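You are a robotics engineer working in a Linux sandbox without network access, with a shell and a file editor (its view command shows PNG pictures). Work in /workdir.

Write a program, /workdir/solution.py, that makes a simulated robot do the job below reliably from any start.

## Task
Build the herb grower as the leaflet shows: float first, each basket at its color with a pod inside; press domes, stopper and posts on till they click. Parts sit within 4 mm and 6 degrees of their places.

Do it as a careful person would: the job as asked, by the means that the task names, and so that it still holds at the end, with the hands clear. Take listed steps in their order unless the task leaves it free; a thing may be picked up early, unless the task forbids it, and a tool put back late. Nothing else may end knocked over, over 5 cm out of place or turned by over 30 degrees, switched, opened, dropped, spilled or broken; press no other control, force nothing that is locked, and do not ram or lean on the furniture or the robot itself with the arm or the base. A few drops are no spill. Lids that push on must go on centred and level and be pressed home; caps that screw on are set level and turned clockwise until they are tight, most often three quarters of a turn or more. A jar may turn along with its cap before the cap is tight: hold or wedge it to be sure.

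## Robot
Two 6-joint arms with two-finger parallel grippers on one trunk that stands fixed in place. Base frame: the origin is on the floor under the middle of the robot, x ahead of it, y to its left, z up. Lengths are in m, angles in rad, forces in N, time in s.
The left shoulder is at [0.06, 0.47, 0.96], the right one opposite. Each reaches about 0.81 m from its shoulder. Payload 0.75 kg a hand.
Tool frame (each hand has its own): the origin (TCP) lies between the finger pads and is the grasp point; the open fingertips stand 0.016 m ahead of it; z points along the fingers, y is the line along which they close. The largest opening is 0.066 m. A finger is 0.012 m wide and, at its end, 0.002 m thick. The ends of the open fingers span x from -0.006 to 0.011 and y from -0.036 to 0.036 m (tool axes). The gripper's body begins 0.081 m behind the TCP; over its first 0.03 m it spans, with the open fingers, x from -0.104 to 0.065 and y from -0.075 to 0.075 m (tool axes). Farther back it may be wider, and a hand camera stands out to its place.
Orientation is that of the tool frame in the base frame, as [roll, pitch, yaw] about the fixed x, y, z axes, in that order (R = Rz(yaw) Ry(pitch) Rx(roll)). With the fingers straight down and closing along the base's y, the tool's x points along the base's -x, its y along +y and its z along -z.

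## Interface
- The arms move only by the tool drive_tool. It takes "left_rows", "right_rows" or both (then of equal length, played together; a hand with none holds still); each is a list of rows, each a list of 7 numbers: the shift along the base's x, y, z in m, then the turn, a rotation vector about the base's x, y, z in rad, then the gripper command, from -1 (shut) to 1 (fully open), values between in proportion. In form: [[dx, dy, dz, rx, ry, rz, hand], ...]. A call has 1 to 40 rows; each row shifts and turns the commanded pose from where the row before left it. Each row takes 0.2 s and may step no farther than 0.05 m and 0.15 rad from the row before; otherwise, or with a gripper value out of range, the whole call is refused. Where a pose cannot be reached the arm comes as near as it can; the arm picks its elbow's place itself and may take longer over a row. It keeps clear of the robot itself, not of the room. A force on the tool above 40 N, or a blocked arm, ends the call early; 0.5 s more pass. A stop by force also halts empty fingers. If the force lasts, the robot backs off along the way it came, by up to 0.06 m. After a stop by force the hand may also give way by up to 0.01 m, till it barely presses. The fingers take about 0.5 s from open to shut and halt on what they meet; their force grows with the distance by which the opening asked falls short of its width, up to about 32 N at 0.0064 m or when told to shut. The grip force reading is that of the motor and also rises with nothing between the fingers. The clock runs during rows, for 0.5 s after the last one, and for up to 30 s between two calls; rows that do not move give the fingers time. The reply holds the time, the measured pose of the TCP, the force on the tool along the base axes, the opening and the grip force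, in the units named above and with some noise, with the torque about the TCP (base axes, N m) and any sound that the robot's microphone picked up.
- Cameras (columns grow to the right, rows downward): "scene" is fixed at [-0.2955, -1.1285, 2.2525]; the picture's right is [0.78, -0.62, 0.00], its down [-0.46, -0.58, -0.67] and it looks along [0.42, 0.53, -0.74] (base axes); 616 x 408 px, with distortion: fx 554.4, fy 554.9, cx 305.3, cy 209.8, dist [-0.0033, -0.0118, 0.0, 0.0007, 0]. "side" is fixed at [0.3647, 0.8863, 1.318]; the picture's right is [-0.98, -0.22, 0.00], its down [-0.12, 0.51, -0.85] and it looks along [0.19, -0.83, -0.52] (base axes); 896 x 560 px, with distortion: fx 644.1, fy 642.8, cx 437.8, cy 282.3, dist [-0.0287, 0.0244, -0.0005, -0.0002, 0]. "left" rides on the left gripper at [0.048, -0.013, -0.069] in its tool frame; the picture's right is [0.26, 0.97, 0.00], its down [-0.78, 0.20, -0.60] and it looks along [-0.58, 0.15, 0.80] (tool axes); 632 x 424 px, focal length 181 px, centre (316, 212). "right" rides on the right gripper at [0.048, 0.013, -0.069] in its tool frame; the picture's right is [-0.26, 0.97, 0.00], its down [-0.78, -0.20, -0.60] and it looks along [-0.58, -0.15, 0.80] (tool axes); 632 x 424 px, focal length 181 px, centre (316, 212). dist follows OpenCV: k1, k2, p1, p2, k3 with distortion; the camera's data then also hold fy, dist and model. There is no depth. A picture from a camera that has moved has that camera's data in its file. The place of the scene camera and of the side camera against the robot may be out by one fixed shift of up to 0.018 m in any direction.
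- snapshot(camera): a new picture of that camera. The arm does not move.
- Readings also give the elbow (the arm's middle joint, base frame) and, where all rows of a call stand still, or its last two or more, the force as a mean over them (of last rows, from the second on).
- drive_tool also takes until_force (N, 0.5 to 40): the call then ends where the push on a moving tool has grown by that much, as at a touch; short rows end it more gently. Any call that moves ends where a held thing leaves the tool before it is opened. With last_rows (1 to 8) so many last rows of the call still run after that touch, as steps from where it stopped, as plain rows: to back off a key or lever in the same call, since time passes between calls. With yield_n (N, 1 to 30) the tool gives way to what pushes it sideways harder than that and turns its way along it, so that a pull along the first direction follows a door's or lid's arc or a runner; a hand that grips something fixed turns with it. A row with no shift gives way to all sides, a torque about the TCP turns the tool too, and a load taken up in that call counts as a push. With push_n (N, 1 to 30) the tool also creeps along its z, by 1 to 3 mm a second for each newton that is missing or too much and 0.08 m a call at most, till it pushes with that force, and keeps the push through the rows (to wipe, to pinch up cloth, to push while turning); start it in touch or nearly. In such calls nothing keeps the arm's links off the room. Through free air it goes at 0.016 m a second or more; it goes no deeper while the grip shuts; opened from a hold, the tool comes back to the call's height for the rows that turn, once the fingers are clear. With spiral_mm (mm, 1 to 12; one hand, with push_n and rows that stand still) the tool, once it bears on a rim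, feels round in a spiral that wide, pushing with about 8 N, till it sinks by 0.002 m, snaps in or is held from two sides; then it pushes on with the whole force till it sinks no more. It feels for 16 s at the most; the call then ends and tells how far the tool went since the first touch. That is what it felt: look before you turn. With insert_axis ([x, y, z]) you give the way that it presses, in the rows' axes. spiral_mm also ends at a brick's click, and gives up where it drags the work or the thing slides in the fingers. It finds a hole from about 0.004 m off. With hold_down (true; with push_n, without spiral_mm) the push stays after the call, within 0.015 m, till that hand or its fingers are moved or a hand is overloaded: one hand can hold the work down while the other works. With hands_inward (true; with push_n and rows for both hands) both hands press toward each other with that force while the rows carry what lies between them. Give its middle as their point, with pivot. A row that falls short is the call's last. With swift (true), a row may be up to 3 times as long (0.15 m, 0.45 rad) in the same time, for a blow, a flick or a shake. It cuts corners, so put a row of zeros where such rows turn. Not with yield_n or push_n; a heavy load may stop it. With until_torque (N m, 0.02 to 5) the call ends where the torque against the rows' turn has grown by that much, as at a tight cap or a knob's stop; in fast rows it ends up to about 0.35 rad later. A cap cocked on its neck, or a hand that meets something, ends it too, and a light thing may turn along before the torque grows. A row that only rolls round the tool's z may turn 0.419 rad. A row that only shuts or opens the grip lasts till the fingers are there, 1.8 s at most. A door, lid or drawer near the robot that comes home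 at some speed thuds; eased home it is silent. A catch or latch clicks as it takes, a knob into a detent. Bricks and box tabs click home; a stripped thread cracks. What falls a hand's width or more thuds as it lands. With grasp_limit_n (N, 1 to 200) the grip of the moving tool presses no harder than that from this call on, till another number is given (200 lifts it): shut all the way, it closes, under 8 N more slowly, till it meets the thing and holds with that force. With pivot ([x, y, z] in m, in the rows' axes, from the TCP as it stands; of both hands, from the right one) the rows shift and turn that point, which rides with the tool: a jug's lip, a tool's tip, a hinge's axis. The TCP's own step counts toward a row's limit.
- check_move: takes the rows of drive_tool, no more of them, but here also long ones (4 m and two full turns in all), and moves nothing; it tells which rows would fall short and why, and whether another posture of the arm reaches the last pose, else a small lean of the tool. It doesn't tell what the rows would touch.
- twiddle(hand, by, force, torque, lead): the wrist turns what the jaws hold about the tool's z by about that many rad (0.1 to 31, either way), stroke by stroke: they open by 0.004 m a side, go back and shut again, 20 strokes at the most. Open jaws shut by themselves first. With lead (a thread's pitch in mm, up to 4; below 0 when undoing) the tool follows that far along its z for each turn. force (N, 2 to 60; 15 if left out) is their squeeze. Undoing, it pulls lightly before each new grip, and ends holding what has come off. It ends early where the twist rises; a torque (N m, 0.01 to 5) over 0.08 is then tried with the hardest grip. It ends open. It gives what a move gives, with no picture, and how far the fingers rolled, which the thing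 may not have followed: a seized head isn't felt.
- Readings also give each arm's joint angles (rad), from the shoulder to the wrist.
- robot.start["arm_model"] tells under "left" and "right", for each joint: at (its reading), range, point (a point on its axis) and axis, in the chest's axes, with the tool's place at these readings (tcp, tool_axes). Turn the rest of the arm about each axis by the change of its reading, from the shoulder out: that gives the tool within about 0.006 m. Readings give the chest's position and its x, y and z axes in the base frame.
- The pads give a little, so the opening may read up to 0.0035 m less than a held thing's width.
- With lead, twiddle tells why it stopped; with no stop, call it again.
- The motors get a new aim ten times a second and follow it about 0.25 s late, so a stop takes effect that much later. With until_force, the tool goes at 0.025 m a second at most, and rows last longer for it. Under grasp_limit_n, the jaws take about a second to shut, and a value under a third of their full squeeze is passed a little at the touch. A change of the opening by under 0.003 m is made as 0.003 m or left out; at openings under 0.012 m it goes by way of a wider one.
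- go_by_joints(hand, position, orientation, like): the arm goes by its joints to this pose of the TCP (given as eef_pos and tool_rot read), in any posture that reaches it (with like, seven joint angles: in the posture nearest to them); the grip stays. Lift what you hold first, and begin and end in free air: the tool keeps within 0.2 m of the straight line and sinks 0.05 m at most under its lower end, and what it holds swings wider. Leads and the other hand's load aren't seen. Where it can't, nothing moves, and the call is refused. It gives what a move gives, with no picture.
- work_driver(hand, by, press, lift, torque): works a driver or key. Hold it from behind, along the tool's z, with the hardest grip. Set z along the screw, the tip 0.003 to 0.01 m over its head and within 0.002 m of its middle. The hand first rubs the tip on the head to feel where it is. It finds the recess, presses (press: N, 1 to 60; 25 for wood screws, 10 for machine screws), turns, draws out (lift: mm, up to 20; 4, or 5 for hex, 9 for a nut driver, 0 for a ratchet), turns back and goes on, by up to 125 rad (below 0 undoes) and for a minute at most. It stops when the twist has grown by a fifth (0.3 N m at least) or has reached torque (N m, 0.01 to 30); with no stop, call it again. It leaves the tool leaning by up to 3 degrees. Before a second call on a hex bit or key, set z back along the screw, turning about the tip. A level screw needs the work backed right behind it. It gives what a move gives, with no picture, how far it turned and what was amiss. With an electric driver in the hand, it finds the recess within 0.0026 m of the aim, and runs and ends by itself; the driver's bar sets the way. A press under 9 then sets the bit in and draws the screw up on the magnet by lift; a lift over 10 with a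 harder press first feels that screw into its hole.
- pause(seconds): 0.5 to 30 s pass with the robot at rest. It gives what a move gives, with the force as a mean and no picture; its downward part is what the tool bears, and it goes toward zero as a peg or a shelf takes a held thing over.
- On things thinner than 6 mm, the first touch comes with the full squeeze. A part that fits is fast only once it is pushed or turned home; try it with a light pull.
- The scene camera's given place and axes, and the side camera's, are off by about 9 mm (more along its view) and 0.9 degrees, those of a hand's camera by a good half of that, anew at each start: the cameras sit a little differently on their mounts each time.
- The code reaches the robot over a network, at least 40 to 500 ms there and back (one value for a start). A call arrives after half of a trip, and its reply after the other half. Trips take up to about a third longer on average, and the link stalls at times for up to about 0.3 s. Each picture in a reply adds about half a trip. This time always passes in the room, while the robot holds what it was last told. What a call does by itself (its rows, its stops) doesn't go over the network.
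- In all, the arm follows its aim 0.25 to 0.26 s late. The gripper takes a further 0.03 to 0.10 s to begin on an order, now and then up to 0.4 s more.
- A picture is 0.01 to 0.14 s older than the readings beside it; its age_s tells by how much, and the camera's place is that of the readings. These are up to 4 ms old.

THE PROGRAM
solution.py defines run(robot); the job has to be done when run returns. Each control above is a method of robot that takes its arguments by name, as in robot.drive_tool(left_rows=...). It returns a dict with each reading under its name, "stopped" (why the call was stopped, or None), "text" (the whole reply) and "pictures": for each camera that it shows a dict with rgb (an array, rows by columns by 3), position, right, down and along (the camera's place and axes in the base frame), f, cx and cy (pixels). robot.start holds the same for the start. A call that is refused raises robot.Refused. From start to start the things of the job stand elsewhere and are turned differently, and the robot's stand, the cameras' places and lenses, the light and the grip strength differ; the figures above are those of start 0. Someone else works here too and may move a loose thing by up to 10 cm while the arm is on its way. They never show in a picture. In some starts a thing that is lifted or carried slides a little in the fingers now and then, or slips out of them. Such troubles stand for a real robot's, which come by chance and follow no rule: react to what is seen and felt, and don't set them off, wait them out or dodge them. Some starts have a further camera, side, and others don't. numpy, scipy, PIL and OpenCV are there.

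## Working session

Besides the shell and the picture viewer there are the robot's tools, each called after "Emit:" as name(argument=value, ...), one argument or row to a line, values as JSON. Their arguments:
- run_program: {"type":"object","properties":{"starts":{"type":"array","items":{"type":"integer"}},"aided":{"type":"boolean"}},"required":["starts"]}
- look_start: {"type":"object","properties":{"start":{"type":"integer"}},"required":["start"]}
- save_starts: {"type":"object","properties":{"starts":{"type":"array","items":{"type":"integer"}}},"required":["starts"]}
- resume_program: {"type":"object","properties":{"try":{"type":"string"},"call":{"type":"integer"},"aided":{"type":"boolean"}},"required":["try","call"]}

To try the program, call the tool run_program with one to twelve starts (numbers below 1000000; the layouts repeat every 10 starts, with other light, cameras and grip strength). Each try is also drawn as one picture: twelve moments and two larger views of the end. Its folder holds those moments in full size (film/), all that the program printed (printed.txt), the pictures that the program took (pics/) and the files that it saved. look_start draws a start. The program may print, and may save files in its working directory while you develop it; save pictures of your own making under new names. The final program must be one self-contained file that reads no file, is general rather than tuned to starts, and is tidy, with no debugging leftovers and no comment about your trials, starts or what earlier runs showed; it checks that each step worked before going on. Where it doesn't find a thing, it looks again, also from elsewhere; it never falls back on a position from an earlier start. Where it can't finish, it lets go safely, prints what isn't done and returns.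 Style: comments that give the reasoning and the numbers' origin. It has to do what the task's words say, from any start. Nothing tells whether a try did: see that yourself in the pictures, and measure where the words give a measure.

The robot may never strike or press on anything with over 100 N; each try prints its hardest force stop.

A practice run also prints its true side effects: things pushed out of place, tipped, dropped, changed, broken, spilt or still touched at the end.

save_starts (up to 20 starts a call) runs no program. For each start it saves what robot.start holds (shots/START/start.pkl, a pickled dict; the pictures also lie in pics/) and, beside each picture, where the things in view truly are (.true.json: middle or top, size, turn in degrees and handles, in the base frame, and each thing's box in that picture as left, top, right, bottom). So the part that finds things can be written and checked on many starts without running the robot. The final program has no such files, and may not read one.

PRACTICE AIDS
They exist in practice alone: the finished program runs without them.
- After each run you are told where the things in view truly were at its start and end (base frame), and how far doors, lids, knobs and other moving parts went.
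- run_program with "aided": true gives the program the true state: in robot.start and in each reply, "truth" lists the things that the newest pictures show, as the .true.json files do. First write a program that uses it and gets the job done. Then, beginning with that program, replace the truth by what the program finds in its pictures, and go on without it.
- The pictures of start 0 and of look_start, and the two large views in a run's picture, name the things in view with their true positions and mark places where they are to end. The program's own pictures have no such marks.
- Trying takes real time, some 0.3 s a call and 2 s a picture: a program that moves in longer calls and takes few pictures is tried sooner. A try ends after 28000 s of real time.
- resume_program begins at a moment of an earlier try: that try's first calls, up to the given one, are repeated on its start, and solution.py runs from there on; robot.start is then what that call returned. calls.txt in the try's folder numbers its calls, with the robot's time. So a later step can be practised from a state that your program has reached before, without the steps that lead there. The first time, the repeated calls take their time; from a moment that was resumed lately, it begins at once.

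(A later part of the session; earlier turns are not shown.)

```bash
cd /workdir && ls && wc -l src/*.py && cat build.sh && sed -n 1,140p src/f_room.py
```

```text
__pycache__
build.sh
dev
exp
kinfit.py
pics
runs
servofit.py
sfm.py
shots
solution.py
src
start0
tab.py
track.py
util.py
v
   119 src/a_head.py
   253 src/b_arm.py
    52 src/c_parts.py
   228 src/c_shape.py
   135 src/c_view.py
   160 src/d_calib.py
    25 src/dev_log.py
   267 src/e_find.py
    53 src/e_fit.py
   125 src/f_room.py
   240 src/g_plan.py
   303 src/h_eyes.py
   420 src/i_hands.py
   282 src/j_job.py
  2662 total
#!/bin/bash
# build.sh [extra exp files] : concatenates src/*.py into solution.py; FINAL=1 strips the dev parts
cd /workdir; : > solution.py
for n in a_head b_arm c_shape c_parts c_view d_calib e_fit e_find f_room g_plan h_eyes i_hands j_job; do cat src/$n.py >> solution.py; done
if [ -n "$FINAL" ]; then sed -i '/#dev$/d' solution.py; else cat src/dev_log.py >> solution.py; for n in "$@"; do cat exp/$n.py >> solution.py; done; fi
python -m py_compile solution.py && wc -l solution.py


# ---------------------------------------------------------------- moving among things

TABLE = 0.74                # the worktop's nominal height; it is measured again after the survey
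HEADINGS = np.arange(-180, 180, 15) * DEG


def hand_spheres(opening, side):
    """The hand as spheres in the tool frame (rows of x, y, z and radius), from its outline in pictures."""
    rows = []
    for z in (15, 12, 8, 3, -3, -10, -19, -30, -44, -61):
        radius = np.interp(z, (-72, -40, 16), (12, 9.5, 1))
        back, front = np.interp(z, (-40, 16), (-23, -1.5)), np.interp(z, (-40, 16), (28, 6.5))
        rows += [(x, y * (opening / MM / 2 + radius), z, radius)
                 for x in np.linspace(back + radius, front - radius, 3) for y in (1, -1)]
    rows += [(x, y * (opening / MM / 2 + 24), z, 13) for x in (-4, 12) for y in (1, -1) for z in (-49, -66)]
    rows += [(x, y, -85, 14) for x in (-10, 13) for y in range(-63, 64, 21)]            # the fingers' rail
    rows += [(52, -13 * side, -80, 18), (35, -13 * side, -100, 20)]                     # camera
    rows += [(x, y, -115, 24) for x in (-102, -80, -50) for y in (-8, 8)]               # bracket
    rows += [(-15, 0, z, 32) for z in (-120, -150, -180, -205)]                         # motor and wrist
    return np.array(rows) * MM


class Room:
    """What stands on the table, and the ways round it."""

    def __init__(self):
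        self.table = TABLE
        self.things = []
        self.work = []          # the trough and what is mounted on it
        self.stands = []        # the seats that can hold a post upright

    def move_work(self, before, after):
        for thing in self.work:
            thing.pose = after @ inverse(before) @ thing.pose

    def distance(self, points, without=(), table=True):
        """Distances from points to the nearest thing, good up to 5 cm."""
        flat = points.reshape(-1, 3)
        distance = flat[:, 2] - self.table if table else np.ones(len(flat))
        for thing in self.things:
            if thing not in without:
                near = norm(flat - thing.middle) < thing.shape.radius + 0.05
                if near.any():
                    distance[near] = np.minimum(distance[near], thing.distance(flat[near], 0.05))
        return distance.reshape(points.shape[:-1])

    def clearance(self, arm, q, opening, without=(), loaded=False, table=True):
        """The least distance of the arm, and if loaded of what it holds, from all else."""
        T, joints, _ = arm.links(q)
        spheres = hand_spheres(opening, arm.side)
        if loaded and arm.held:
            spheres = np.vstack([spheres, np.c_[carry(arm.hold, arm.held.shape.skin), 0 * arm.held.shape.skin[:, 0]]])
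        share = np.linspace(0, 1, 6)[:, None]
        forearm = joints[..., 2:3, :] * share + joints[..., 3:4, :] * (1 - share)
        points = np.concatenate([carry(T, spheres[:, :3]), forearm], -2)
        return (self.distance(points, [*without, arm.held], table) - np.r_[spheres[:, 3], [0.035] * 6]).min(-1)

    def way(self, arm, goal, opening):
        """Paths from where the arm is to joint angles: the shortest that keeps 15 mm from everything.
        Where it must, the hand rises, and draws in toward the shoulder to be able to."""
        def raised(q, height, inward):
            T = arm.fk(q)
            home = unit((arm.shoulder - T[:3, 3]) * [1, 1, 0])
            drawn_in = home * (inward + np.arange(0, 0.2, 0.01))[:, None]
            options = arm.ik(shifted(T, max(0, height - T[2, 3]) * UP + drawn_in))
            return options[np.argmax(arm.slack(options) > 0)]

        ends = self.clearance(arm, np.array([arm.q, goal]), opening, loaded=True)
        best, best_score = None, -np.inf
        for inward, height in itertools.product((0, 0.06, 0.14), self.table + np.arange(0, 0.38, 0.04)):
            up, down = raised(arm.q, height, inward), raised(goal, height, inward)
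            paths = [arm.line(arm.fk(up)), arm.swing(down, up), arm.line(arm.fk(goal), arm.fk(down))]
            q = np.vstack(paths)
            if arm.slack(q).min() < min(0, arm.slack(arm.q)) - 0.03 or np.abs(np.diff(q, axis=0)).max() > 0.2:
                continue
            # Near its ends a way need not be freer than they are.
            tcp = arm.fk(q)[:, :3, 3]
            wanted = np.minimum(15 * MM, (ends - 1.5 * MM + 0.2 * norm(tcp[:, None] - tcp[[0, -1]])).min(1))
            spare = min(0, (self.clearance(arm, q, opening, loaded=True) - wanted).min())
            score = 100 * spare - norm(np.diff(tcp, axis=0)).sum()
            if score > best_score:
                best, best_score, best_spare = [path for path in paths if len(path) > 1] or paths[-1:], score, spare
            if spare == 0:
                break
        if best is None or best_spare < -6 * MM:
            raise Trouble(f"there is no free way for the {arm.name} arm")
        return best

    def travel(self, arm, target):
        # Empty fingers take the opening last asked for as they set out.
        paths = self.way(arm, arm.ik(target), arm.opening if arm.held else (arm.grip + 1) / 2 * FULL_OPENING)
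        stop = arm.follow(*paths, pace=0.03 if arm.held else 0.045)
        if stop:
            raise Trouble(f"the {arm.name} arm was stopped on its way ({stop})")

    def lookouts(self, arm, point, distance):
        """Tool poses that show a point in the clear top of the picture from about a distance."""
        heading, tilt, far = combinations(HEADINGS, np.arange(-15, 50, 15) * DEG, distance * np.array([1, 1.3]))
        R = tool_axes(heading, tilt)
        sight = R @ arm.stated_mount[:3, :3] @ unit(np.array([0, -0.62, 1]))
        T = pose(point - far[:, None] * sight - R @ arm.stated_mount[:3, 3], R)
        keep = arm.slack(arm.ik(T)) > 0.03
        keep[keep] = self.clearance(arm, arm.ik(T[keep]), arm.opening, loaded=True) > 0.025
        return T[keep], sight[keep], far[keep]

    def in_sight(self, arm, T, thing):
        """The points of a thing's edges that a picture from a tool pose would show."""
        others = [other.at(T @ arm.hold) if other is arm.held else other for other in self.things]
        return arm.imagine(T).edges(thing, others)[0]

    def look_at(self, arm, thing, distance, earlier=()):
        """A picture that shows much of a thing, from a side that the earlier pictures did not show."""
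        T, sight, far = self.lookouts(arm, thing.middle, distance)
        if not len(T):
            raise Trouble(f"the {arm.name} hand cannot look at the {thing.name}")
        score = -0.12 * np.abs(arm.ik(T) - arm.q).max(-1) - 3 * far - 0.3 * norm(sight[:, :2])
        if earlier:
            score += np.min([norm(sight - unit(thing.middle - view.eye)) + 0.15 * norm(T[:, :3, 0] - view.tool[:3, 0])
                             for view in earlier], axis=0)
        best = np.argsort(-score)[:30 if thing.shape.round else 90]
        shown = np.array([len(self.in_sight(arm, T[k], thing)) for k in best])
        self.travel(arm, T[best[np.argmax(score[best] + (1 if thing.shape.round else 3) * shown / (shown.max() + 1))]])
        return arm.look()
```

```bash
cd /workdir && cat src/i_hands.py
```

```text
# ---------------------------------------------------------------- handling

# Where a small part is tried in turn, in mm beside the measured seat: along the camera's line of
# sight, where pictures tell least, and across it. Aim and move together scatter by about 1 mm.
ASIDE = [(0, 0), (0, 0), (1.5, 0), (-1.5, 0), (0, 1.5), (0, -1.5), (0, 0)]
FIRM = np.arange(6, 40, 5)      # N; push fits take 5 to 45, and the robot stops itself at 40


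class Seat:
    """Where a part belongs: a point (mm) of the things that bear it. On its way the part first meets them
    at the height depth; it is in if it stops less than slack above its place. A part that fingers cannot
    follow is let go above its place and slides the rest."""

    def __init__(self, name, bases, point, depth, slack, clicks=False, slides=0):
        self.name, self.bases, self.point = name, bases, np.array(point) * MM
        self.depth, self.slack, self.clicks, self.slides = depth * MM, slack * MM, clicks, slides * MM

    @property
    def pose(self):
        points = [place(base.pose, self.point) for base in self.bases]
        along = points[-1] - points[0] if len(points) > 1 else self.bases[0].pose[:3, 0]
        return pose(np.mean(points, 0), turn(2, np.arctan2(along[1], along[0])))

    @property
    def release(self):
        return shifted(self.pose, self.slides * UP)

    def holds(self, thing):
        """Whether the part, as last measured, is in. A long part that is not rides up with one side."""
        shape = thing.shape
        point = 0 * UP if shape is POST else shape.middle
        off = place(thing.pose, point) - place(self.pose, point)
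        if norm(off) < 0.03: say('seated?', thing.name, off * 1000, lean_of(thing.pose) / DEG, thing.pose[2, :2] * np.ptp(shape.box, axis=0)[:2] * 1000)  #dev
        rise = np.abs(thing.pose[2, :2]) @ np.ptp(shape.box, axis=0)[:2]        # from its lowest corner to its highest
        level = lean_of(thing.pose) < 8 * DEG if shape.round else rise < self.slack
        highest = self.slack * (0.7 if shape.round and not self.clicks else 1)
        return level and not thing.askew and norm(off[:2]) < 5 * MM and -8 * MM < off[2] < highest


def squared(hold):
    """A round thing's pose in the tool frame after the pads have centred it and turned it square to them."""
    axis = hold[:3, 2]
    pinched = hold[:3, 3] + axis * ((PADS - hold[:3, 3]) @ axis)
    return pose(pinched * [1, 0, 1], spin(np.cross(axis, unit(axis * [1, 0, 1])))) @ pose(-pinched) @ hold


def aim(arm, goal, near):
    """The tool's pose that puts the held thing at a goal; a round thing keeps the turn it has near there."""
    R = (near @ arm.hold)[:3, :3]
    if arm.held.shape.round:
        goal = pose(goal[:3, 3], spin(np.cross(R[:, 2], goal[:3, 2])) @ R)
    return goal @ inverse(arm.hold)


class Hands:
    def __init__(self, room, eyes):
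        self.room, self.eyes = room, eyes

    def rise(self, arm, height=LIFT):
        """Straight up, as far as the arm reaches."""
        path = arm.line(shifted(arm.tool, height * UP))
        path = path[np.cumprod(arm.slack(path) > min(0, arm.slack(arm.q)) - 0.04) > 0]
        return arm.follow(path, pace=0.012, free=False) if len(path) else None

    def take(self, thing, move):
        """Checks from above that the thing is still there, goes down and shuts the fingers on it."""
        arm, grasp = move.arm, move.grasp
        self.eyes.use(arm)
        arm.grip = 2 * grasp.opening / FULL_OPENING - 1
        self.room.travel(arm, shifted(move.tool, LIFT * UP))
        planned, view, thing.views = thing.pose, arm.look(), []
        thing.tried.append(move.tool[:3, :3])
        # Each time this picture disagrees with the earlier ones, they count for less.
        margins = (1, 0.8, 0.4) if thing.shape is POST else (2, 0.8) if thing.shape.round else (1, 0.3)
        share = self.eyes.confirm(thing, [view], *np.multiply(margins, min(1 + thing.doubts, 4 / margins[0])))
        note('hover', view, [thing], self.room)  #dev
        if share is not None and share <= max(0, usual(thing) - 0.06 * thing.doubts):
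            thing.doubts += 1
            raise Trouble(f"the {thing.name} is not where it was")
        loose = thing.shape.round and 30 * DEG < lean_of(thing.pose) < 150 * DEG or not grasp.width
        move.tool = thing.pose @ inverse(planned) @ move.tool
        back = 2 * MM * thing.pose[:3, 2] * np.sign(-move.tool[:3, 2] @ thing.pose[:3, 2])      # along its axis
        target = shifted(move.tool, min(thing.snags, 2) * back)
        arm.settle(shifted(target, min(LIFT, (thing.shape.radius + thing.middle[2] + 0.018 - target[2, 3])) * UP))
        stop = arm.follow(arm.line(target), pace=0.01, free=False)
        for within in np.linspace(1.8, 3.5, 9) * MM:
            # Near the end of its reach the hand may shift by millimetres as it eases, so that comes before the check.
            stop = stop or arm.ease()
            say('down', gap(arm.tool, target) * 1000, 'tilt', np.degrees(np.arccos(min(1, -target[2, 2]))))  #dev
            # Beside a lying thing the fingertips may meet the table a little early, which does no harm.
            off = norm((target[:3, 3] - arm.tcp) * [1, 1, 0.55 if loose and arm.tcp[2] > target[2, 3] else 1])
            if stop or off > 9 * MM:
                break
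            if off < within:
                arm.shut(thing.shape.squeeze)
                say('shut', thing.name, arm.opening * 1000, (grasp.width or 0) * 1000, arm.reply[arm.name + '_grip_force'], gap(arm.tool, target) * 1000)  #dev
                # The pads give by up to 3.5 mm.
                wider = arm.opening - (grasp.width or min(arm.opening, 2 * thing.shape.box[1, 0]))
                if arm.opening < 2 * MM or wider < -5 * MM:
                    break
                if wider < 3 * MM and (loose or -1 * MM - within < arm.tcp[2] - target[2, 3] < within + 2.7 * MM):
                    hold, thing.tried, thing.snags = inverse(arm.tool) @ thing.pose, [], 0
                    return squared(hold) if thing.shape.round else hold
                if wider > 3 * MM:          # the fingertips have caught a flange or shoulder just beyond
                    target, thing.snags = shifted(target, back), thing.snags + loose
                if loose:                   # it may roll away as the fingers open
                    break
                arm.set_opening(grasp.opening)
            stop = arm.follow(arm.line(target), pace=0.004, free=False)
        arm.set_opening(grasp.opening)
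        self.rise(arm)
        raise Trouble(f"the fingers did not close well on the {thing.name}")

    def pick(self, thing, move):
        """Takes and lifts a thing. A short part that was found tipped, or that sits oddly in the fingers,
        may be askew by more than pictures show."""
        arm, shape, tipped = move.arm, thing.shape, 6 * DEG < lean_of(thing.pose) < 60 * DEG
        on_basket = shape is DOME and self.eyes.anchor.distance(thing.middle[None], 1)[0] < 0.04
        if on_basket:                       # the basket's flange is as wide as the dome, and the fingers must miss it
            move.tool = shifted(move.tool, 4 * MM * UP)
        arm.hold = arm.first_hold = self.take(thing, move)
        arm.held, arm.took = thing, move
        if thing.home is None and not shape.round:
            thing.home = thing.pose
        if on_basket:
            # Wedged on its basket it would take that along; a small circle lets the deck knock the basket off.
            self.rise(arm, 16 * MM)
            arm.follow(arm.ik(shifted(arm.tool, 6 * MM * turn(2, HEADINGS)[:, :, 0])), pace=0.004, free=False)
        self.rise(arm)
        _, share = self.look_at_hand(arm)
        if not shape.round:
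            arm.first_hold = arm.hold
        elif shape is not POST and not thing.rested:
            thing.askew |= tipped or arm.opening > (move.grasp.width or 0) + 1 * MM or share < usual(thing) + 0.03
        say('picked', thing.name, 'askew', thing.askew, tipped, (arm.opening - (move.grasp.width or 0)) * 1000, share)  #dev

    def look_at_hand(self, arm, *earlier):
        """A picture of the held thing, and the share of its edges that fit there."""
        if arm.opening < 2 * MM:
            raise Trouble(f"the {arm.held.name} has slipped out")
        view = arm.look()
        if arm.held.shape is POST:
            share = self.eyes.post_in_hand(arm, [*earlier, view])
        else:
            share = self.eyes.in_hand(arm, view)
        note('held', view, [arm.held], self.room)  #dev
        return view, share

    def let_go(self, arm):
        arm.ease()
        thing, arm.held, narrow = arm.held, None, arm.opening + 2 * MM
        wide = min(max(arm.took.grasp.opening, arm.opening + 8 * MM), FULL_OPENING)
        for _ in range(3):
            arm.set_opening(wide)
            if arm.opening > wide - 3 * MM:
                break
            # The fingers are inside a basket's mouth, and spread there they would lift it.
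            arm.set_opening(min(narrow, arm.opening - 3 * MM))
            self.rise(arm, 6 * MM)
        self.rise(arm)
        return thing

    def drag(self, thing, move, goal):
        arm, step = move.arm, goal @ inverse(thing.pose)
        hold = self.take(thing, move)
        arm.follow(arm.line(step @ arm.tool), pace=0.006, free=False)
        self.eyes.put(thing, laid_flat(arm.tool @ hold, thing.pose[2, 3]))
        arm.set_opening(move.grasp.opening)
        self.rise(arm)

    def roll(self, basket, move, rolled, way):
        """Pushes a lying basket along with the part in the hand, slowly enough for it to stop when that does."""
        arm, basket.views = move.arm, []
        self.room.travel(arm, shifted(move.tool, LIFT * UP))
        view = self.look_at_hand(arm)[0]
        note('roll', view, [basket], self.room)  #dev
        if self.eyes.confirm(basket, [view], 2, 0.8) != 0:
            arm.settle(aim(arm, way[0], move.tool), within=1.5 * MM)
            arm.follow(arm.ik(shifted(arm.tool, way[:, :3, 3] - way[0, :3, 3])), pace=0.003, free=False)
            basket.pose = rolled
            self.rise(arm)

    def sink(self, arm, target, heights, short):
        """Lowers the tool to one height over the target after the other, till it stays behind: it has
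        touched then, with about 0.7 N for each millimetre. short tells how high it still is."""
        for height in heights:
            # Near full reach a single move may fall short by chance, so an early touch has to be felt twice.
            for _ in range(2 if height > 0 else 1):
                stop = arm.follow(arm.line(shifted(target, height * UP)), pace=0.004, free=False)
                say('lower', height * 1000, short() * 1000, gap(target, arm.tool) * 1000, arm.reply[arm.name + '_wrist_force'])  #dev
                if stop:
                    return
                if short() < height + (3.5 if height > 0 else 2) * MM:
                    break
            else:
                return

    def set_down(self, arm, tool, hold):
        """Puts the held thing where that tool pose and hold would have it, to be taken anew."""
        goal = tool @ hold
        self.room.travel(arm, shifted(tool, (0.03 if arm.held.shape.round else LIFT) * UP))
        self.look_at_hand(arm)
        target = aim(arm, goal, tool)
        planned, righted = self.room.clearance(arm, arm.ik(np.array([tool, target])), arm.opening)
        if arm.slack(arm.ik(target)) < -0.03 or righted < min(planned, 0) - 3 * MM:
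            target = tool                   # it has swung too far in the fingers to be righted here
        arm.settle(shifted(target, 0.022 * UP), tries=1)
        self.sink(arm, target, np.array([3, -2.5, -6, -10]) * MM, lambda: arm.tcp[2] - target[2, 3])
        say('set down', gap(target, arm.tool) * 1000, goal[:3, 3] * 1000)  #dev
        thing = self.let_go(arm)
        thing.askew, thing.rested = False, True
        thing.pose = shifted(goal, (thing.pose[:3, 3] - goal[:3, 3]) * [1, 1, 0])
        view = arm.look()
        if self.eyes.confirm(thing, [view], 2.5, 1) and lean_of(goal) < 1 * DEG:
            thing.views = [view]
        note('set down', view, [thing], self.room)  #dev

    def put_back(self, arm):
        """A long part goes back to its first place, since it would not balance on its seat's edge again."""
        hold = inverse(arm.took.grasp.pose)
        for seat in self.room.stands:
            if arm.held.shape is POST and seat.holds(arm.held.at(arm.took.tool @ hold)):
                return self.insert(arm.took, seat)
        self.set_down(arm, arm.took.tool if arm.held.home is None else arm.held.home @ arm.took.grasp.pose, hold)

    def put_away(self, arm):
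        """Frees the hand in any case: if the part cannot go back, it goes down where it is."""
        try:
            self.put_back(arm)
        except Trouble:
            if arm.opening > 2 * MM:
                height = carry(arm.held.pose, arm.held.shape.skin)[:, 2].min() - self.room.table
                target = shifted(arm.tool, -height * UP)
                self.sink(arm, target, np.arange(height, -0.01, -0.008), lambda: arm.tcp[2] - target[2, 3])
            self.let_go(arm)

    def vantage(self, arm, tool, seat, earlier):
        """A pose near the seat from which the held thing and the fingers hide little of it, and which
        differs from the earlier ones."""
        rings = (0.02, 0.02), (0.04, 0.02), (0.07, 0.03), (0.1, 0.06)           # how far aside, and how high
        shifts = np.array([r * turn(2, heading)[:, 0] + (seat.depth + height) * UP
                           for r, height in rings for heading in HEADINGS[::2]] + [(seat.depth + 0.02) * UP])
        T = shifted(tool, shifts)
        score = (100 * np.minimum(self.room.clearance(arm, arm.ik(T), arm.opening, loaded=True) - 0.01, 0)
                 + 100 * np.minimum(arm.slack(arm.ik(T)), 0) - 8 * norm(shifts[:, :2]))
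        entry, near = seat.release[:3, 3] + seat.depth * UP, 0.02 if arm.held.shape.round else 0.15
        for k in np.flatnonzero(score > score.max() - 3):
            shown = sum((1 / (1 + (norm(self.room.in_sight(arm, T[k], base) - entry) / near) ** 4)).sum()
                        for base in (seat.bases if arm.held.shape is not LAMP else [self.eyes.anchor]))
            score[k] += np.log(1 + shown) - 0.4 * sum(norm(T[k, :3, 3] - view.tool[:3, 3]) < 0.02 for view in earlier)
        return T[score.argmax()]

    def backdrop(self, arm, tool):
        """A picture of the held post against the bare deck, or else a tray. Against the table its foot is lost."""
        shifts = np.array([r * turn(2, heading)[:, 0] + height * UP
                           for r in np.arange(0, 0.25, 0.03) for heading in HEADINGS for height in (0.04, 0.07, 0.1)])
        T = shifted(tool, shifts)
        eye = place(T, arm.stated_mount[:3, 3])[:, None]
        foot = [10 * MM * turn(2, heading)[:, 0] + height * UP for heading in HEADINGS[::3] for height in (0, 0.03)]
        rays = carry(T @ arm.hold, foot) - eye
        score = (100 * np.minimum(self.room.clearance(arm, arm.ik(T), arm.opening, loaded=True) - 0.014, 0)
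                 + 100 * np.minimum(arm.slack(arm.ik(T)) - 0.02, 0) - 2 * norm(shifts))
        for thing in self.room.things:
            if thing.shape in (DECK, SMALL_TRAY, LARGE_TRAY):
                behind = eye + rays * (thing.pose[2, 3] + PLATE * MM - eye[..., 2:]) / rays[..., 2:]
                bare = (thing.distance(behind - 2 * MM * UP) < 0) & (self.room.distance(behind + 8 * MM * UP) > 6 * MM)
                score += bare.mean(1) * (1 if thing.shape is DECK else 0.6)
        self.room.travel(arm, T[score.argmax()])
        view = arm.look()
        note('backdrop', view, [arm.held], self.room)  #dev
        return view

    def line_up(self, arm, tool, seat, views):
        """Measures the held thing and its seat in one picture, so that the camera's errors drop out."""
        earlier = [self.backdrop(arm, tool)] if arm.held.shape is POST else []
        self.room.travel(arm, self.vantage(arm, tool, seat, views))
        view, _ = self.look_at_hand(arm, *earlier)
        self.eyes.follow_work([view])
        for base in seat.bases:
            if base is not self.eyes.anchor and arm.held.shape.round and self.eyes.confirm(base, [view], 1.2, 0.5) == 0:
                self.eyes.anchor.views = []
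                raise Trouble(f"the {base.name} is not in its place")
        note('line up', view, [arm.held, self.eyes.anchor] + seat.bases, self.room)  #dev
        return view

    def insert(self, move, seat):
        """Lowers the held part into its seat. If it lands on the rim, it is lifted and tried a little aside."""
        arm, tool, views = move.arm, move.tool, []
        thing, clicks = arm.held, arm.clicks
        for aside in ASIDE[:{DECK: 1, LAMP: 2}.get(thing.shape)]:         # a miss loosens the hold on a long part
            views.append(self.line_up(arm, tool, seat, views))
            tool = aim(arm, seat.release, tool)
            across = unit(tool[:3, 1] * [1, 1, 0])
            target = shifted(tool, (aside[0] * np.cross(across, UP) + aside[1] * across) * MM)
            above = shifted(target, (seat.depth + 6 * MM) * UP)
            self.room.travel(arm, above)
            arm.settle(above, within=0.7 * MM)
            say('above', aside, gap(target, arm.tool) * 1000, 'tilt', np.degrees(np.arccos(-target[2, 2])))  #dev
            if self.lower(arm, target, seat) or arm.clicks > clicks or thing.shape is POST and self.stuck(arm):
                break
            self.rise(arm, max(5 * MM, above[2, 3] + 5 * MM - arm.tcp[2]))
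        else:
            # Either the part or its seat is not where it seems, so both are measured anew.
            thing.askew = thing.shape is not POST
            for base in seat.bases + [self.eyes.anchor]:
                base.views = []
            raise Trouble(f"the {thing.name} does not go in")
        if thing.shape is LAMP:
            # The posts have 3 mm of play at their tops, so the bar is drawn over the middle of the deck.
            off = (self.eyes.anchor.middle - thing.middle) * [1, 1, 0]
            arm.follow(arm.line(shifted(arm.tool, off)), pace=0.004, free=False)
            for post in seat.bases:
                post.pose = pose(post.pose[:3, 3])
        self.let_go(arm)
        thing.pose, thing.clicked, thing.rested = seat.pose, arm.clicks > clicks, False
        if seat.clicks:
            self.room.work.append(thing)
        else:
            self.eyes.measure(thing, arm)

    def stuck(self, arm):
        """Whether the held post is wedged in its seat. A lift of 12 mm pulls with 8 N, too little to tip the trough."""
        low = arm.tcp[2]
        self.rise(arm, 12 * MM)
        say('stuck?', (arm.tcp[2] - low) * 1000)  #dev
        return arm.tcp[2] - low < 5 * MM

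    def lower(self, arm, target, seat):
        """Whether the part went in."""
        shape, goal = arm.held.shape, target @ arm.hold
        # A long part that catches with one end tips, so both ends count.
        ends = np.array([[-1, 0, 0], [1, 0, 0]]) * shape.box[1, 0] * (not shape.round)

        def short():
            return (carry(arm.tool @ arm.hold, ends) - carry(goal, ends))[:, 2].max()

        first = seat.depth - 6 * MM
        heights = np.linspace(first, -3 * MM, int((first + 3 * MM) / ((5 if shape is DOME else 10) * MM)) + 2)
        self.sink(arm, target, [first, 0] if seat.slides else [*heights, -6 * MM], short)
        # Between which heights (mm) a long part is rubbed in, and how widely. A deck that rides on its
        # 6 mm lip hardly shows it; higher up it has met the float's stem, which only gives way.
        rubs = {DECK: [(-9, 7.5, 4), (2, 7.5, 4)], LAMP: [(seat.slack / MM, 25, 5)] * 4}
        for low, high, radius in rubs.get(shape, []):
            if low < short() / MM < high:
                self.rub(arm, target, radius * MM)
                self.sink(arm, target, [-4 * MM], short)
        if not shape.round and self.look_at_hand(arm)[1] < usual(arm.held) and shape is DECK:
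            return False                    # it has twisted in the fingers; otherwise 0.9 of its edges show
        # Through the grip alone a part takes 0.45 of the squeeze; then the fingers just slide.
        touch = short()
        if seat.clicks and touch < seat.slack + 2 * MM:
            self.bear(arm, arm.hold[:3, 3], np.linspace(0, 0.45 * shape.squeeze, 4)[1:])
        say('short', short() * 1000, gap(target, arm.tool) * 1000)  #dev
        # A cap that has missed lets the hand skid aside. A post leans with the hand, but beside its
        # ear it meets nothing.
        missed = touch < -2 * MM if shape is POST else norm(gap(target, arm.tool)[:2]) > 6 * MM
        return short() < seat.slack and not (seat.clicks and missed)

    def rub(self, arm, target, radius):
        """Slides a long part round in a widening spiral, so that one side after the other drops in. The joints
        are so soft that their commands must also run ahead by the part's friction, 1.2 N under a push of 1.4 N."""
        phase = np.linspace(0, 1, 73)[1:]
        size = np.minimum(0.3 + phase, 6 * (1 - phase)).clip(0, 1)
        way = size[:, None] * turn(2, 6 * np.pi * phase)[:, :, 0]
        wag = 0.8 * DEG * size * np.sin(10 * np.pi * phase)
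        pressed = shifted(target, (arm.tcp[2] - target[2, 3] - 2 * MM) * UP)
        q = arm.ik(nudged(pressed, np.c_[radius * way, wag[:, None] * UP]))
        arm.follow(q + arm.give(q, 1.2 * way - 1.4 * UP), pace=0.004, free=False)
        say('rub', gap(target, arm.tool) * 1000)  #dev

    def bear(self, arm, at, forces):
        """Presses harder and harder till it clicks."""
        over, clicks = arm.tool, arm.clicks
        for force in forces:
            stop = arm.press(over, force, at)
            say('press', force, gap(over, arm.tool) * 1000, arm.reply[arm.name + '_wrist_force'], arm.opening * 1000)  #dev
            # Bare fingertips that drift aside are about to skid off.
            drift = arm.tcp - over[:3, 3]
            if stop or arm.clicks > clicks or norm(drift) > 12 * MM or not arm.held and norm(drift[:2]) > 4.5 * MM:
                break
        arm.ease()

    def poke(self, thing, seat, move):
        """Presses with shut fingers on a part that has not clicked. Returns whether it sat well enough for that."""
        arm, planned, clicks = move.arm, thing.pose, move.arm.clicks
        self.eyes.use(arm)
        arm.grip = -1.0
        self.room.travel(arm, shifted(move.tool, 0.035 * UP))
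        view = arm.look()
        self.eyes.follow_work([view])
        note('push', view, [thing, self.eyes.anchor], self.room)  #dev
        target = thing.pose @ inverse(planned) @ move.tool
        arm.settle(shifted(target, (seat.depth + 4 * MM) * UP))
        self.sink(arm, target, np.array([3, -3, -6]) * MM, lambda: arm.tcp[2] - target[2, 3])
        # Higher up it is cocked on the rim, and lower down the fingers have missed it.
        high = arm.tcp[2] - target[2, 3]
        sits = -4 * MM < high < 7 * MM
        if sits and arm.clicks == clicks:
            # One that may be cocked gets only the first two pushes, or it would spring off.
            top = place(inverse(target) @ thing.pose, thing.shape.height * UP)
            self.bear(arm, top, FIRM if high < 3.5 * MM else FIRM[:2])
        # Unless it has clicked, it is set anew if it stays high, as a wedged one does by 5 mm, or after two presses.
        thing.askew = not sits or arm.tcp[2] - target[2, 3] > 2.5 * MM or thing.presses == 1
        say('pushed', thing.name, gap(target, arm.tool) * 1000)  #dev
        self.rise(arm, 0.035)
        return sits

    def drive_in(self, post, seat, move):
        """Takes a post that has not clicked by its top pin, sets it upright and presses on its shoulder."""
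        arm = move.arm
        arm.hold = arm.first_hold = self.take(post, move)
        arm.held, arm.took = post, move
        upright = aim(arm, seat.pose, arm.tool)
        arm.follow(arm.line(shifted(upright, (arm.tcp[2] - upright[2, 3]) * UP)), pace=0.004, free=False)
        self.bear(arm, PADS, FIRM)
        say('pushed', post.name, gap(upright, arm.tool) * 1000)  #dev
        self.let_go(arm)
        post.pose = seat.pose
```

```bash
cd /workdir && cat src/j_job.py
```

```text
# ---------------------------------------------------------------- the job

COLOURS = ("green", "purple", "yellow", "red")
REACH = 0.737               # from the shoulder to fingertips on the table, tilted by 45 degrees


class Job:
    def __init__(self, robot):
        self.arms = [Arm(robot, "left"), Arm(robot, "right")]
        self.room = Room()
        self.eyes, self.planner = Eyes(self.room, self.arms), Planner(self.room, self.arms)
        self.hands = Hands(self.room, self.eyes)
        self.trough, self.deck = Thing("trough", TROUGH, ["white"]), Thing("deck", DECK, ["bamboo"])
        self.lamp, self.float = Thing("lamp bar", LAMP, ["white"]), Thing("float", FLOAT, ["cork", "orange"])
        self.stopper = Thing("stopper", STOPPER, ["blue"])
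        self.baskets = [Thing(f"{colour} basket", BASKET, [colour]) for colour in COLOURS]
        self.pods = [Thing("pod", POD, ["peat"]) for _ in COLOURS]
        self.domes = [Thing("dome", DOME, ["clear"]) for _ in COLOURS]
        self.posts = [Thing("post", POST) for _ in SOCKETS]
        self.trays = [Thing("small tray", SMALL_TRAY, ["grey", "clear"]),
                      Thing("large tray", LARGE_TRAY, ["grey", "clear", "bamboo"])]
        self.leaflet = Thing("leaflet", LEAFLET, ["white"])
        self.sockets = [Seat("socket", self.trays[1:], (*socket, PLATE), 17.5, 10) for socket in SOCKETS]
        self.ears = [Seat("post", [self.trough], (x, 0, EAR_TOP - POST_PIN), POST_PIN, 10, clicks=True)
                     for x in (-EAR_X, EAR_X)]
        self.room.stands = self.sockets + self.ears
        self.left_to_do, self.drags = ["everything"], 0
        self.good_place = None                  # the trough's pose when it was last judged within reach

    def take_stock(self):
        """Calibrates the arms and finds all things, the large and plain ones first."""
        eyes, room, views = self.eyes, self.room, []
        for arm in self.arms:
            self.hands.rise(arm, max(1.04 - arm.tcp[2], 0.005))
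        singles = [self.leaflet, self.trough, self.deck, self.lamp, *self.baskets, self.float, self.stopper]
        kinds = [[thing] for thing in singles] + [self.pods, self.trays[:1], self.domes, self.trays[1:], self.posts]
        for _ in range(3):
            views += eyes.survey()
            firmness = calibrate(self.arms, views)
            for k, alike in enumerate(kinds):
                if k == 0 or alike and alike[0].shape is DOME:
                    for arm in self.arms:
                        arm.paints = paints_of([view for view in views if view.arm is arm], self.trays[0])
                kinds[k] = alike and eyes.locate(alike, self.places_for(alike, views), views)
            if not any(kinds):
                break
        else:
            missing = [thing.name for alike in kinds for thing in alike]
            raise Trouble(f"these are nowhere to be seen: {', '.join(missing)}")
        recalibrate(self.arms, views, [thing for thing in room.things if thing is not self.leaflet], firmness)
        say('recalibrated', np.array([arm.errors for arm in self.arms]) * 1000)  #dev
        for thing in room.things:
            thing.pose = levelled(thing)
        room.table, room.work = np.mean([tray.pose[2, 3] for tray in self.trays]), [self.trough]
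        # The lamp bar looks the same either way round; it is taken to lie as the deck beside it does.
        if self.lamp.pose[:3, 0] @ self.deck.pose[:3, 0] < 0:
            self.lamp.pose = self.lamp.pose @ pose(R=turn(2, np.pi))
        order = eyes.label_colours(self.deck, views, COLOURS)
        self.baskets = [self.baskets[COLOURS.index(colour)] for colour in order]
        note('stock', views[-1], [], room)  #dev

    def places_for(self, alike, views):
        """The large tray is mostly covered and the posts have no colour, so what they are next to leads to them."""
        shape, tray = alike[0].shape, self.trays[1]
        if shape is LEAFLET:
            return leaflet_guesses(views, self.room.table)
        if shape is POST:
            return [] if tray.pose is None else [socket.pose for socket in self.sockets]
        if shape is LARGE_TRAY:
            return [] if self.deck.pose is None else [self.deck.pose @ pose([0, -0.062, -0.020])]
        return self.eyes.candidates(alike[0], views, *WORK_PLACE, len(alike) + (2 if shape.round else 4))

    def stages(self):
        """The leaflet's steps: for each seat the parts that fit it. A seat's depth is how far its part
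        goes into it, and its slack a small share of that, above the 2 mm by which heights are in doubt."""
        trough, deck = [self.trough], [self.deck]
        return [[(Seat("float", trough, (*STEM_HOLE, FLOOR), 34, 7), [self.float])],
                [(Seat("deck", trough, (0, 0, RIM), 28, 4), deck)],
                [(Seat(basket.name, deck, (*hole, PLATE - FLANGE), FLANGE, 6), [basket])
                 for basket, hole in zip(self.baskets, BASKET_HOLES)],
                [(Seat(f"pod in the {basket.name}", [basket], (0, 0, 3), 29, 7, slides=26), self.pods)
                 for basket in self.baskets],
                [(Seat(f"dome on the {basket.name}", [basket], (0, 0, COLLAR), 12, 5, clicks=True), self.domes)
                 for basket in self.baskets],
                [(Seat("stopper", deck, (*FILL_HOLE, PLATE - PLUG), PLUG, 5.5, clicks=True), [self.stopper])],
                [(ear, self.posts) for ear in self.ears],
                [(Seat("lamp bar", self.posts, (0, 0, POST_SHOULDER), 16.5, 5.5), [self.lamp])]]

    def nearest_arm(self, thing):
        return min(self.arms, key=lambda arm: norm(arm.shoulder - thing.middle) + 0.3 * norm(arm.tcp - thing.middle))

    def trough_stands_well(self):
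        """Whether the trough's ears are still where they were judged, give or take what the arms disagree by."""
        return bool(self.trough.views) and self.good_place is not None and all(
            norm(place(self.trough.pose, ear.point) - place(self.good_place, ear.point)) < 0.015 for ear in self.ears)

    def place_trough(self):
        """Drags the trough nearer if the deck, a post or the lamp bar would hardly reach it."""
        loads = [(self.deck, pose(RIM * MM * UP)), (self.lamp, pose((EAR_TOP - POST_PIN + POST_SHOULDER) * MM * UP))]
        loads += [(post, pose(ear.point)) for post, ear in zip(self.posts, self.ears)]
        while not self.trough_stands_well():
            self.eyes.inspect(self.trough, self.nearest_arm(self.trough))
            goal = self.planner.better_place(self.trough, loads)
            if goal is None or self.drags == 6:
                self.good_place = self.trough.pose
            else:
                self.drags, self.trough.views = self.drags + 1, []
                self.hands.drag(self.trough, self.planner.wall_pinch(self.trough, goal), goal)

    def recover(self, thing):
        """After a mishap the part is looked at anew, and also for whether it has left the hand."""
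        thing.views = []
        for arm in self.arms:
            if arm.held:
                arm.ease()
                if arm.opening < 2 * MM:
                    arm.held, thing.askew, thing.rested = None, False, False
                    thing.pose = thing.shape.resting(thing.middle * [1, 1, 0] + self.room.table * UP)
                    self.hands.rise(arm, 0.03)

    def fetch(self, basket):
        """Rolls a basket nearer that lies too far off to be gripped. The float, held by its stem, serves
        as a longer finger."""
        arm = min(self.arms, key=lambda arm: norm(arm.shoulder - basket.middle))
        for _ in range(16):
            holder = next((arm for arm in self.arms if arm.held), None)
            doubt = 0 if basket.views else 0.015
            if norm((basket.middle - arm.shoulder)[:2]) + doubt < REACH or abs(basket.pose[2, 2]) > 0.5:
                return
            try:
                if not holder:
                    self.place_trough()
                if not basket.views:
                    self.eyes.inspect(basket, holder or arm)
                elif not holder and not self.float.views:
                    self.eyes.inspect(self.float, self.nearest_arm(self.float))
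                else:
                    rolled, way = self.planner.rolling(basket, arm)
                    move = self.planner.next_move(self.float, way[0])
                    say('fetch', move.arm.name, bool(holder), move.last, move.cost)  #dev
                    if not holder:
                        self.hands.pick(self.float, move)
                    elif move.last:
                        self.hands.roll(basket, move, rolled, way)
                    else:
                        self.hands.set_down(holder, move.tool, holder.hold)
            except Trouble as trouble:
                say('TROUBLE', trouble)  #dev
                self.recover(self.float)

    def advance(self, thing, seat):
        """One step of the part's way to its seat."""
        holder = next((arm for arm in self.arms if arm.held is thing), None)
        anchor = self.eyes.anchor
        if holder and not anchor.views and not thing.shape.round:
            self.hands.put_back(holder)         # a long part hides too much to search with it in hand
        elif anchor is self.trough and not holder and not self.trough_stands_well():
            self.place_trough()
        elif not anchor.views:
            self.eyes.inspect(anchor, holder or self.nearest_arm(anchor))
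        elif holder:
            try:
                move = self.planner.next_move(thing, seat.release)
            except Trouble:
                self.hands.put_back(holder)
                raise
            say('place', thing.name, move.arm.name, move.last, move.cost)  #dev
            self.hands.insert(move, seat) if move.last else self.hands.set_down(holder, move.tool, holder.hold)
        elif not thing.views:
            self.eyes.inspect(thing, self.nearest_arm(thing))
        elif seat.holds(thing):
            self.room.work.append(thing)
        else:
            move = self.planner.pick(thing, seat.release)
            say('pick', thing.name, move.arm.name, move.cost)  #dev
            # A long part will hide its seat, so that is measured first.
            unseen = [base for base in seat.bases if move.last and not thing.shape.round and not base.seen_by(move.arm)]
            if unseen:
                (self.eyes.inspect if unseen[0] is anchor else self.eyes.measure)(unseen[0], move.arm)
            elif not thing.seen_by(move.arm):
                self.eyes.inspect(thing, move.arm)
            else:
                self.hands.pick(thing, move)

    def secure(self, thing, seat):
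        """Presses on a part till it clicks. One that sits well and has stood three hard presses is in."""
        if not self.eyes.anchor.views:
            self.eyes.inspect(self.eyes.anchor, self.nearest_arm(thing))
        move, clicks = self.planner.pushing(thing), [arm.clicks for arm in self.arms]
        if thing.shape is POST:
            self.eyes.measure(thing, move.arm)
            pressed = bool(thing.views) and seat.holds(thing)
            if pressed:
                self.hands.drive_in(thing, seat, self.planner.pushing(thing))
        else:
            pressed = self.hands.poke(thing, seat, move)
        thing.clicked, thing.presses = clicks != [arm.clicks for arm in self.arms], thing.presses + pressed
        if thing.clicked:
            thing.askew = False
        elif pressed and thing.presses >= 3 and not thing.askew:
            print(f"The {seat.name} sits in its place, but no click was heard.")
        else:
            self.room.work.remove(thing)
            raise Trouble(f"the {thing.name} does not click")

    def mount(self, thing, seat):
        steps = iter(range(80))
        for patience in reversed(range(10)):
            try:
                while thing not in self.room.work:
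                    if next(steps, None) is None:
                        raise Trouble(f"the {thing.name} does not get to its place")
                    self.advance(thing, seat)
                if seat.clicks and not thing.clicked:
                    self.secure(thing, seat)
                return
            except Trouble as trouble:
                say('TROUBLE', trouble)  #dev
                self.recover(thing)
                if not patience:
                    raise

    def centre_lamp(self):
        """The posts have over 4 mm of play at their tops. The deck sits within 1.5 mm of the trough's
        middle and is measured to 0.7 mm, so the bar has to be within 1.8 mm of the deck's."""
        for patience in reversed(range(5)):
            off = (self.deck.middle - self.lamp.middle) * [1, 1, 0]
            say('lamp off', off * 1000)  #dev
            if norm(off) < 1.8 * MM:
                return
            if not patience:
                raise Trouble(f"the lamp bar stays {norm(off) / MM:.1f} mm off the middle")
            move = self.planner.next_move(self.lamp, self.lamp.pose)
            with contextlib.suppress(Trouble):
                self.hands.drag(self.lamp, move, shifted(self.lamp.pose, off))
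            self.eyes.measure(self.lamp, move.arm)

    def rank(self, thing):
        """Standing parts go first and near ones before far ones: that makes room round the others."""
        return (lean_of(thing.pose) > 0.5) + norm(self.nearest_arm(thing).shoulder - thing.middle)

    def build(self):
        self.take_stock()
        stages = self.stages()
        stages = [stages[k] for k in globals().get('ONLY', range(8))]  #dev
        self.left_to_do = [seat.name for stage in stages for seat, _ in stage]
        for basket in self.baskets:
            self.fetch(basket)
        for stage in stages:
            while stage:
                pairs = [(seat, thing) for seat, parts in stage for thing in parts if thing not in self.room.work]
                seat, thing = min(pairs, key=lambda pair: self.rank(pair[1]))
                say('=====', seat.name)  #dev
                if thing.shape is LAMP and (self.posts[1].middle - self.posts[0].middle) @ self.trough.pose[:3, 0] < 0:
                    self.posts.reverse()
                self.mount(thing, seat)
                stage[:] = [entry for entry in stage if entry[0] is not seat]
                self.left_to_do.remove(seat.name)
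        self.left_to_do = ["centring the lamp bar"]
        self.centre_lamp()

    def clear_away(self):
        for arm in sorted(self.arms, key=lambda arm: not arm.held):
            try:
                if arm.held:
                    self.hands.put_away(arm)
                self.eyes.park(arm)
            except Trouble as trouble:
                print(f"The {arm.name} hand stays where it is: {trouble}.")


def run(robot):
    robot = Log(robot)  #dev
    job = Job(robot)
    try:
        job.build()
    except Exception as trouble:            # whatever it was, the hands still have to be freed
        import traceback; traceback.print_exc()  #dev
        print(f"Stopped because {trouble}. Not done: {', '.join(job.left_to_do)}.")
    job.clear_away()
```

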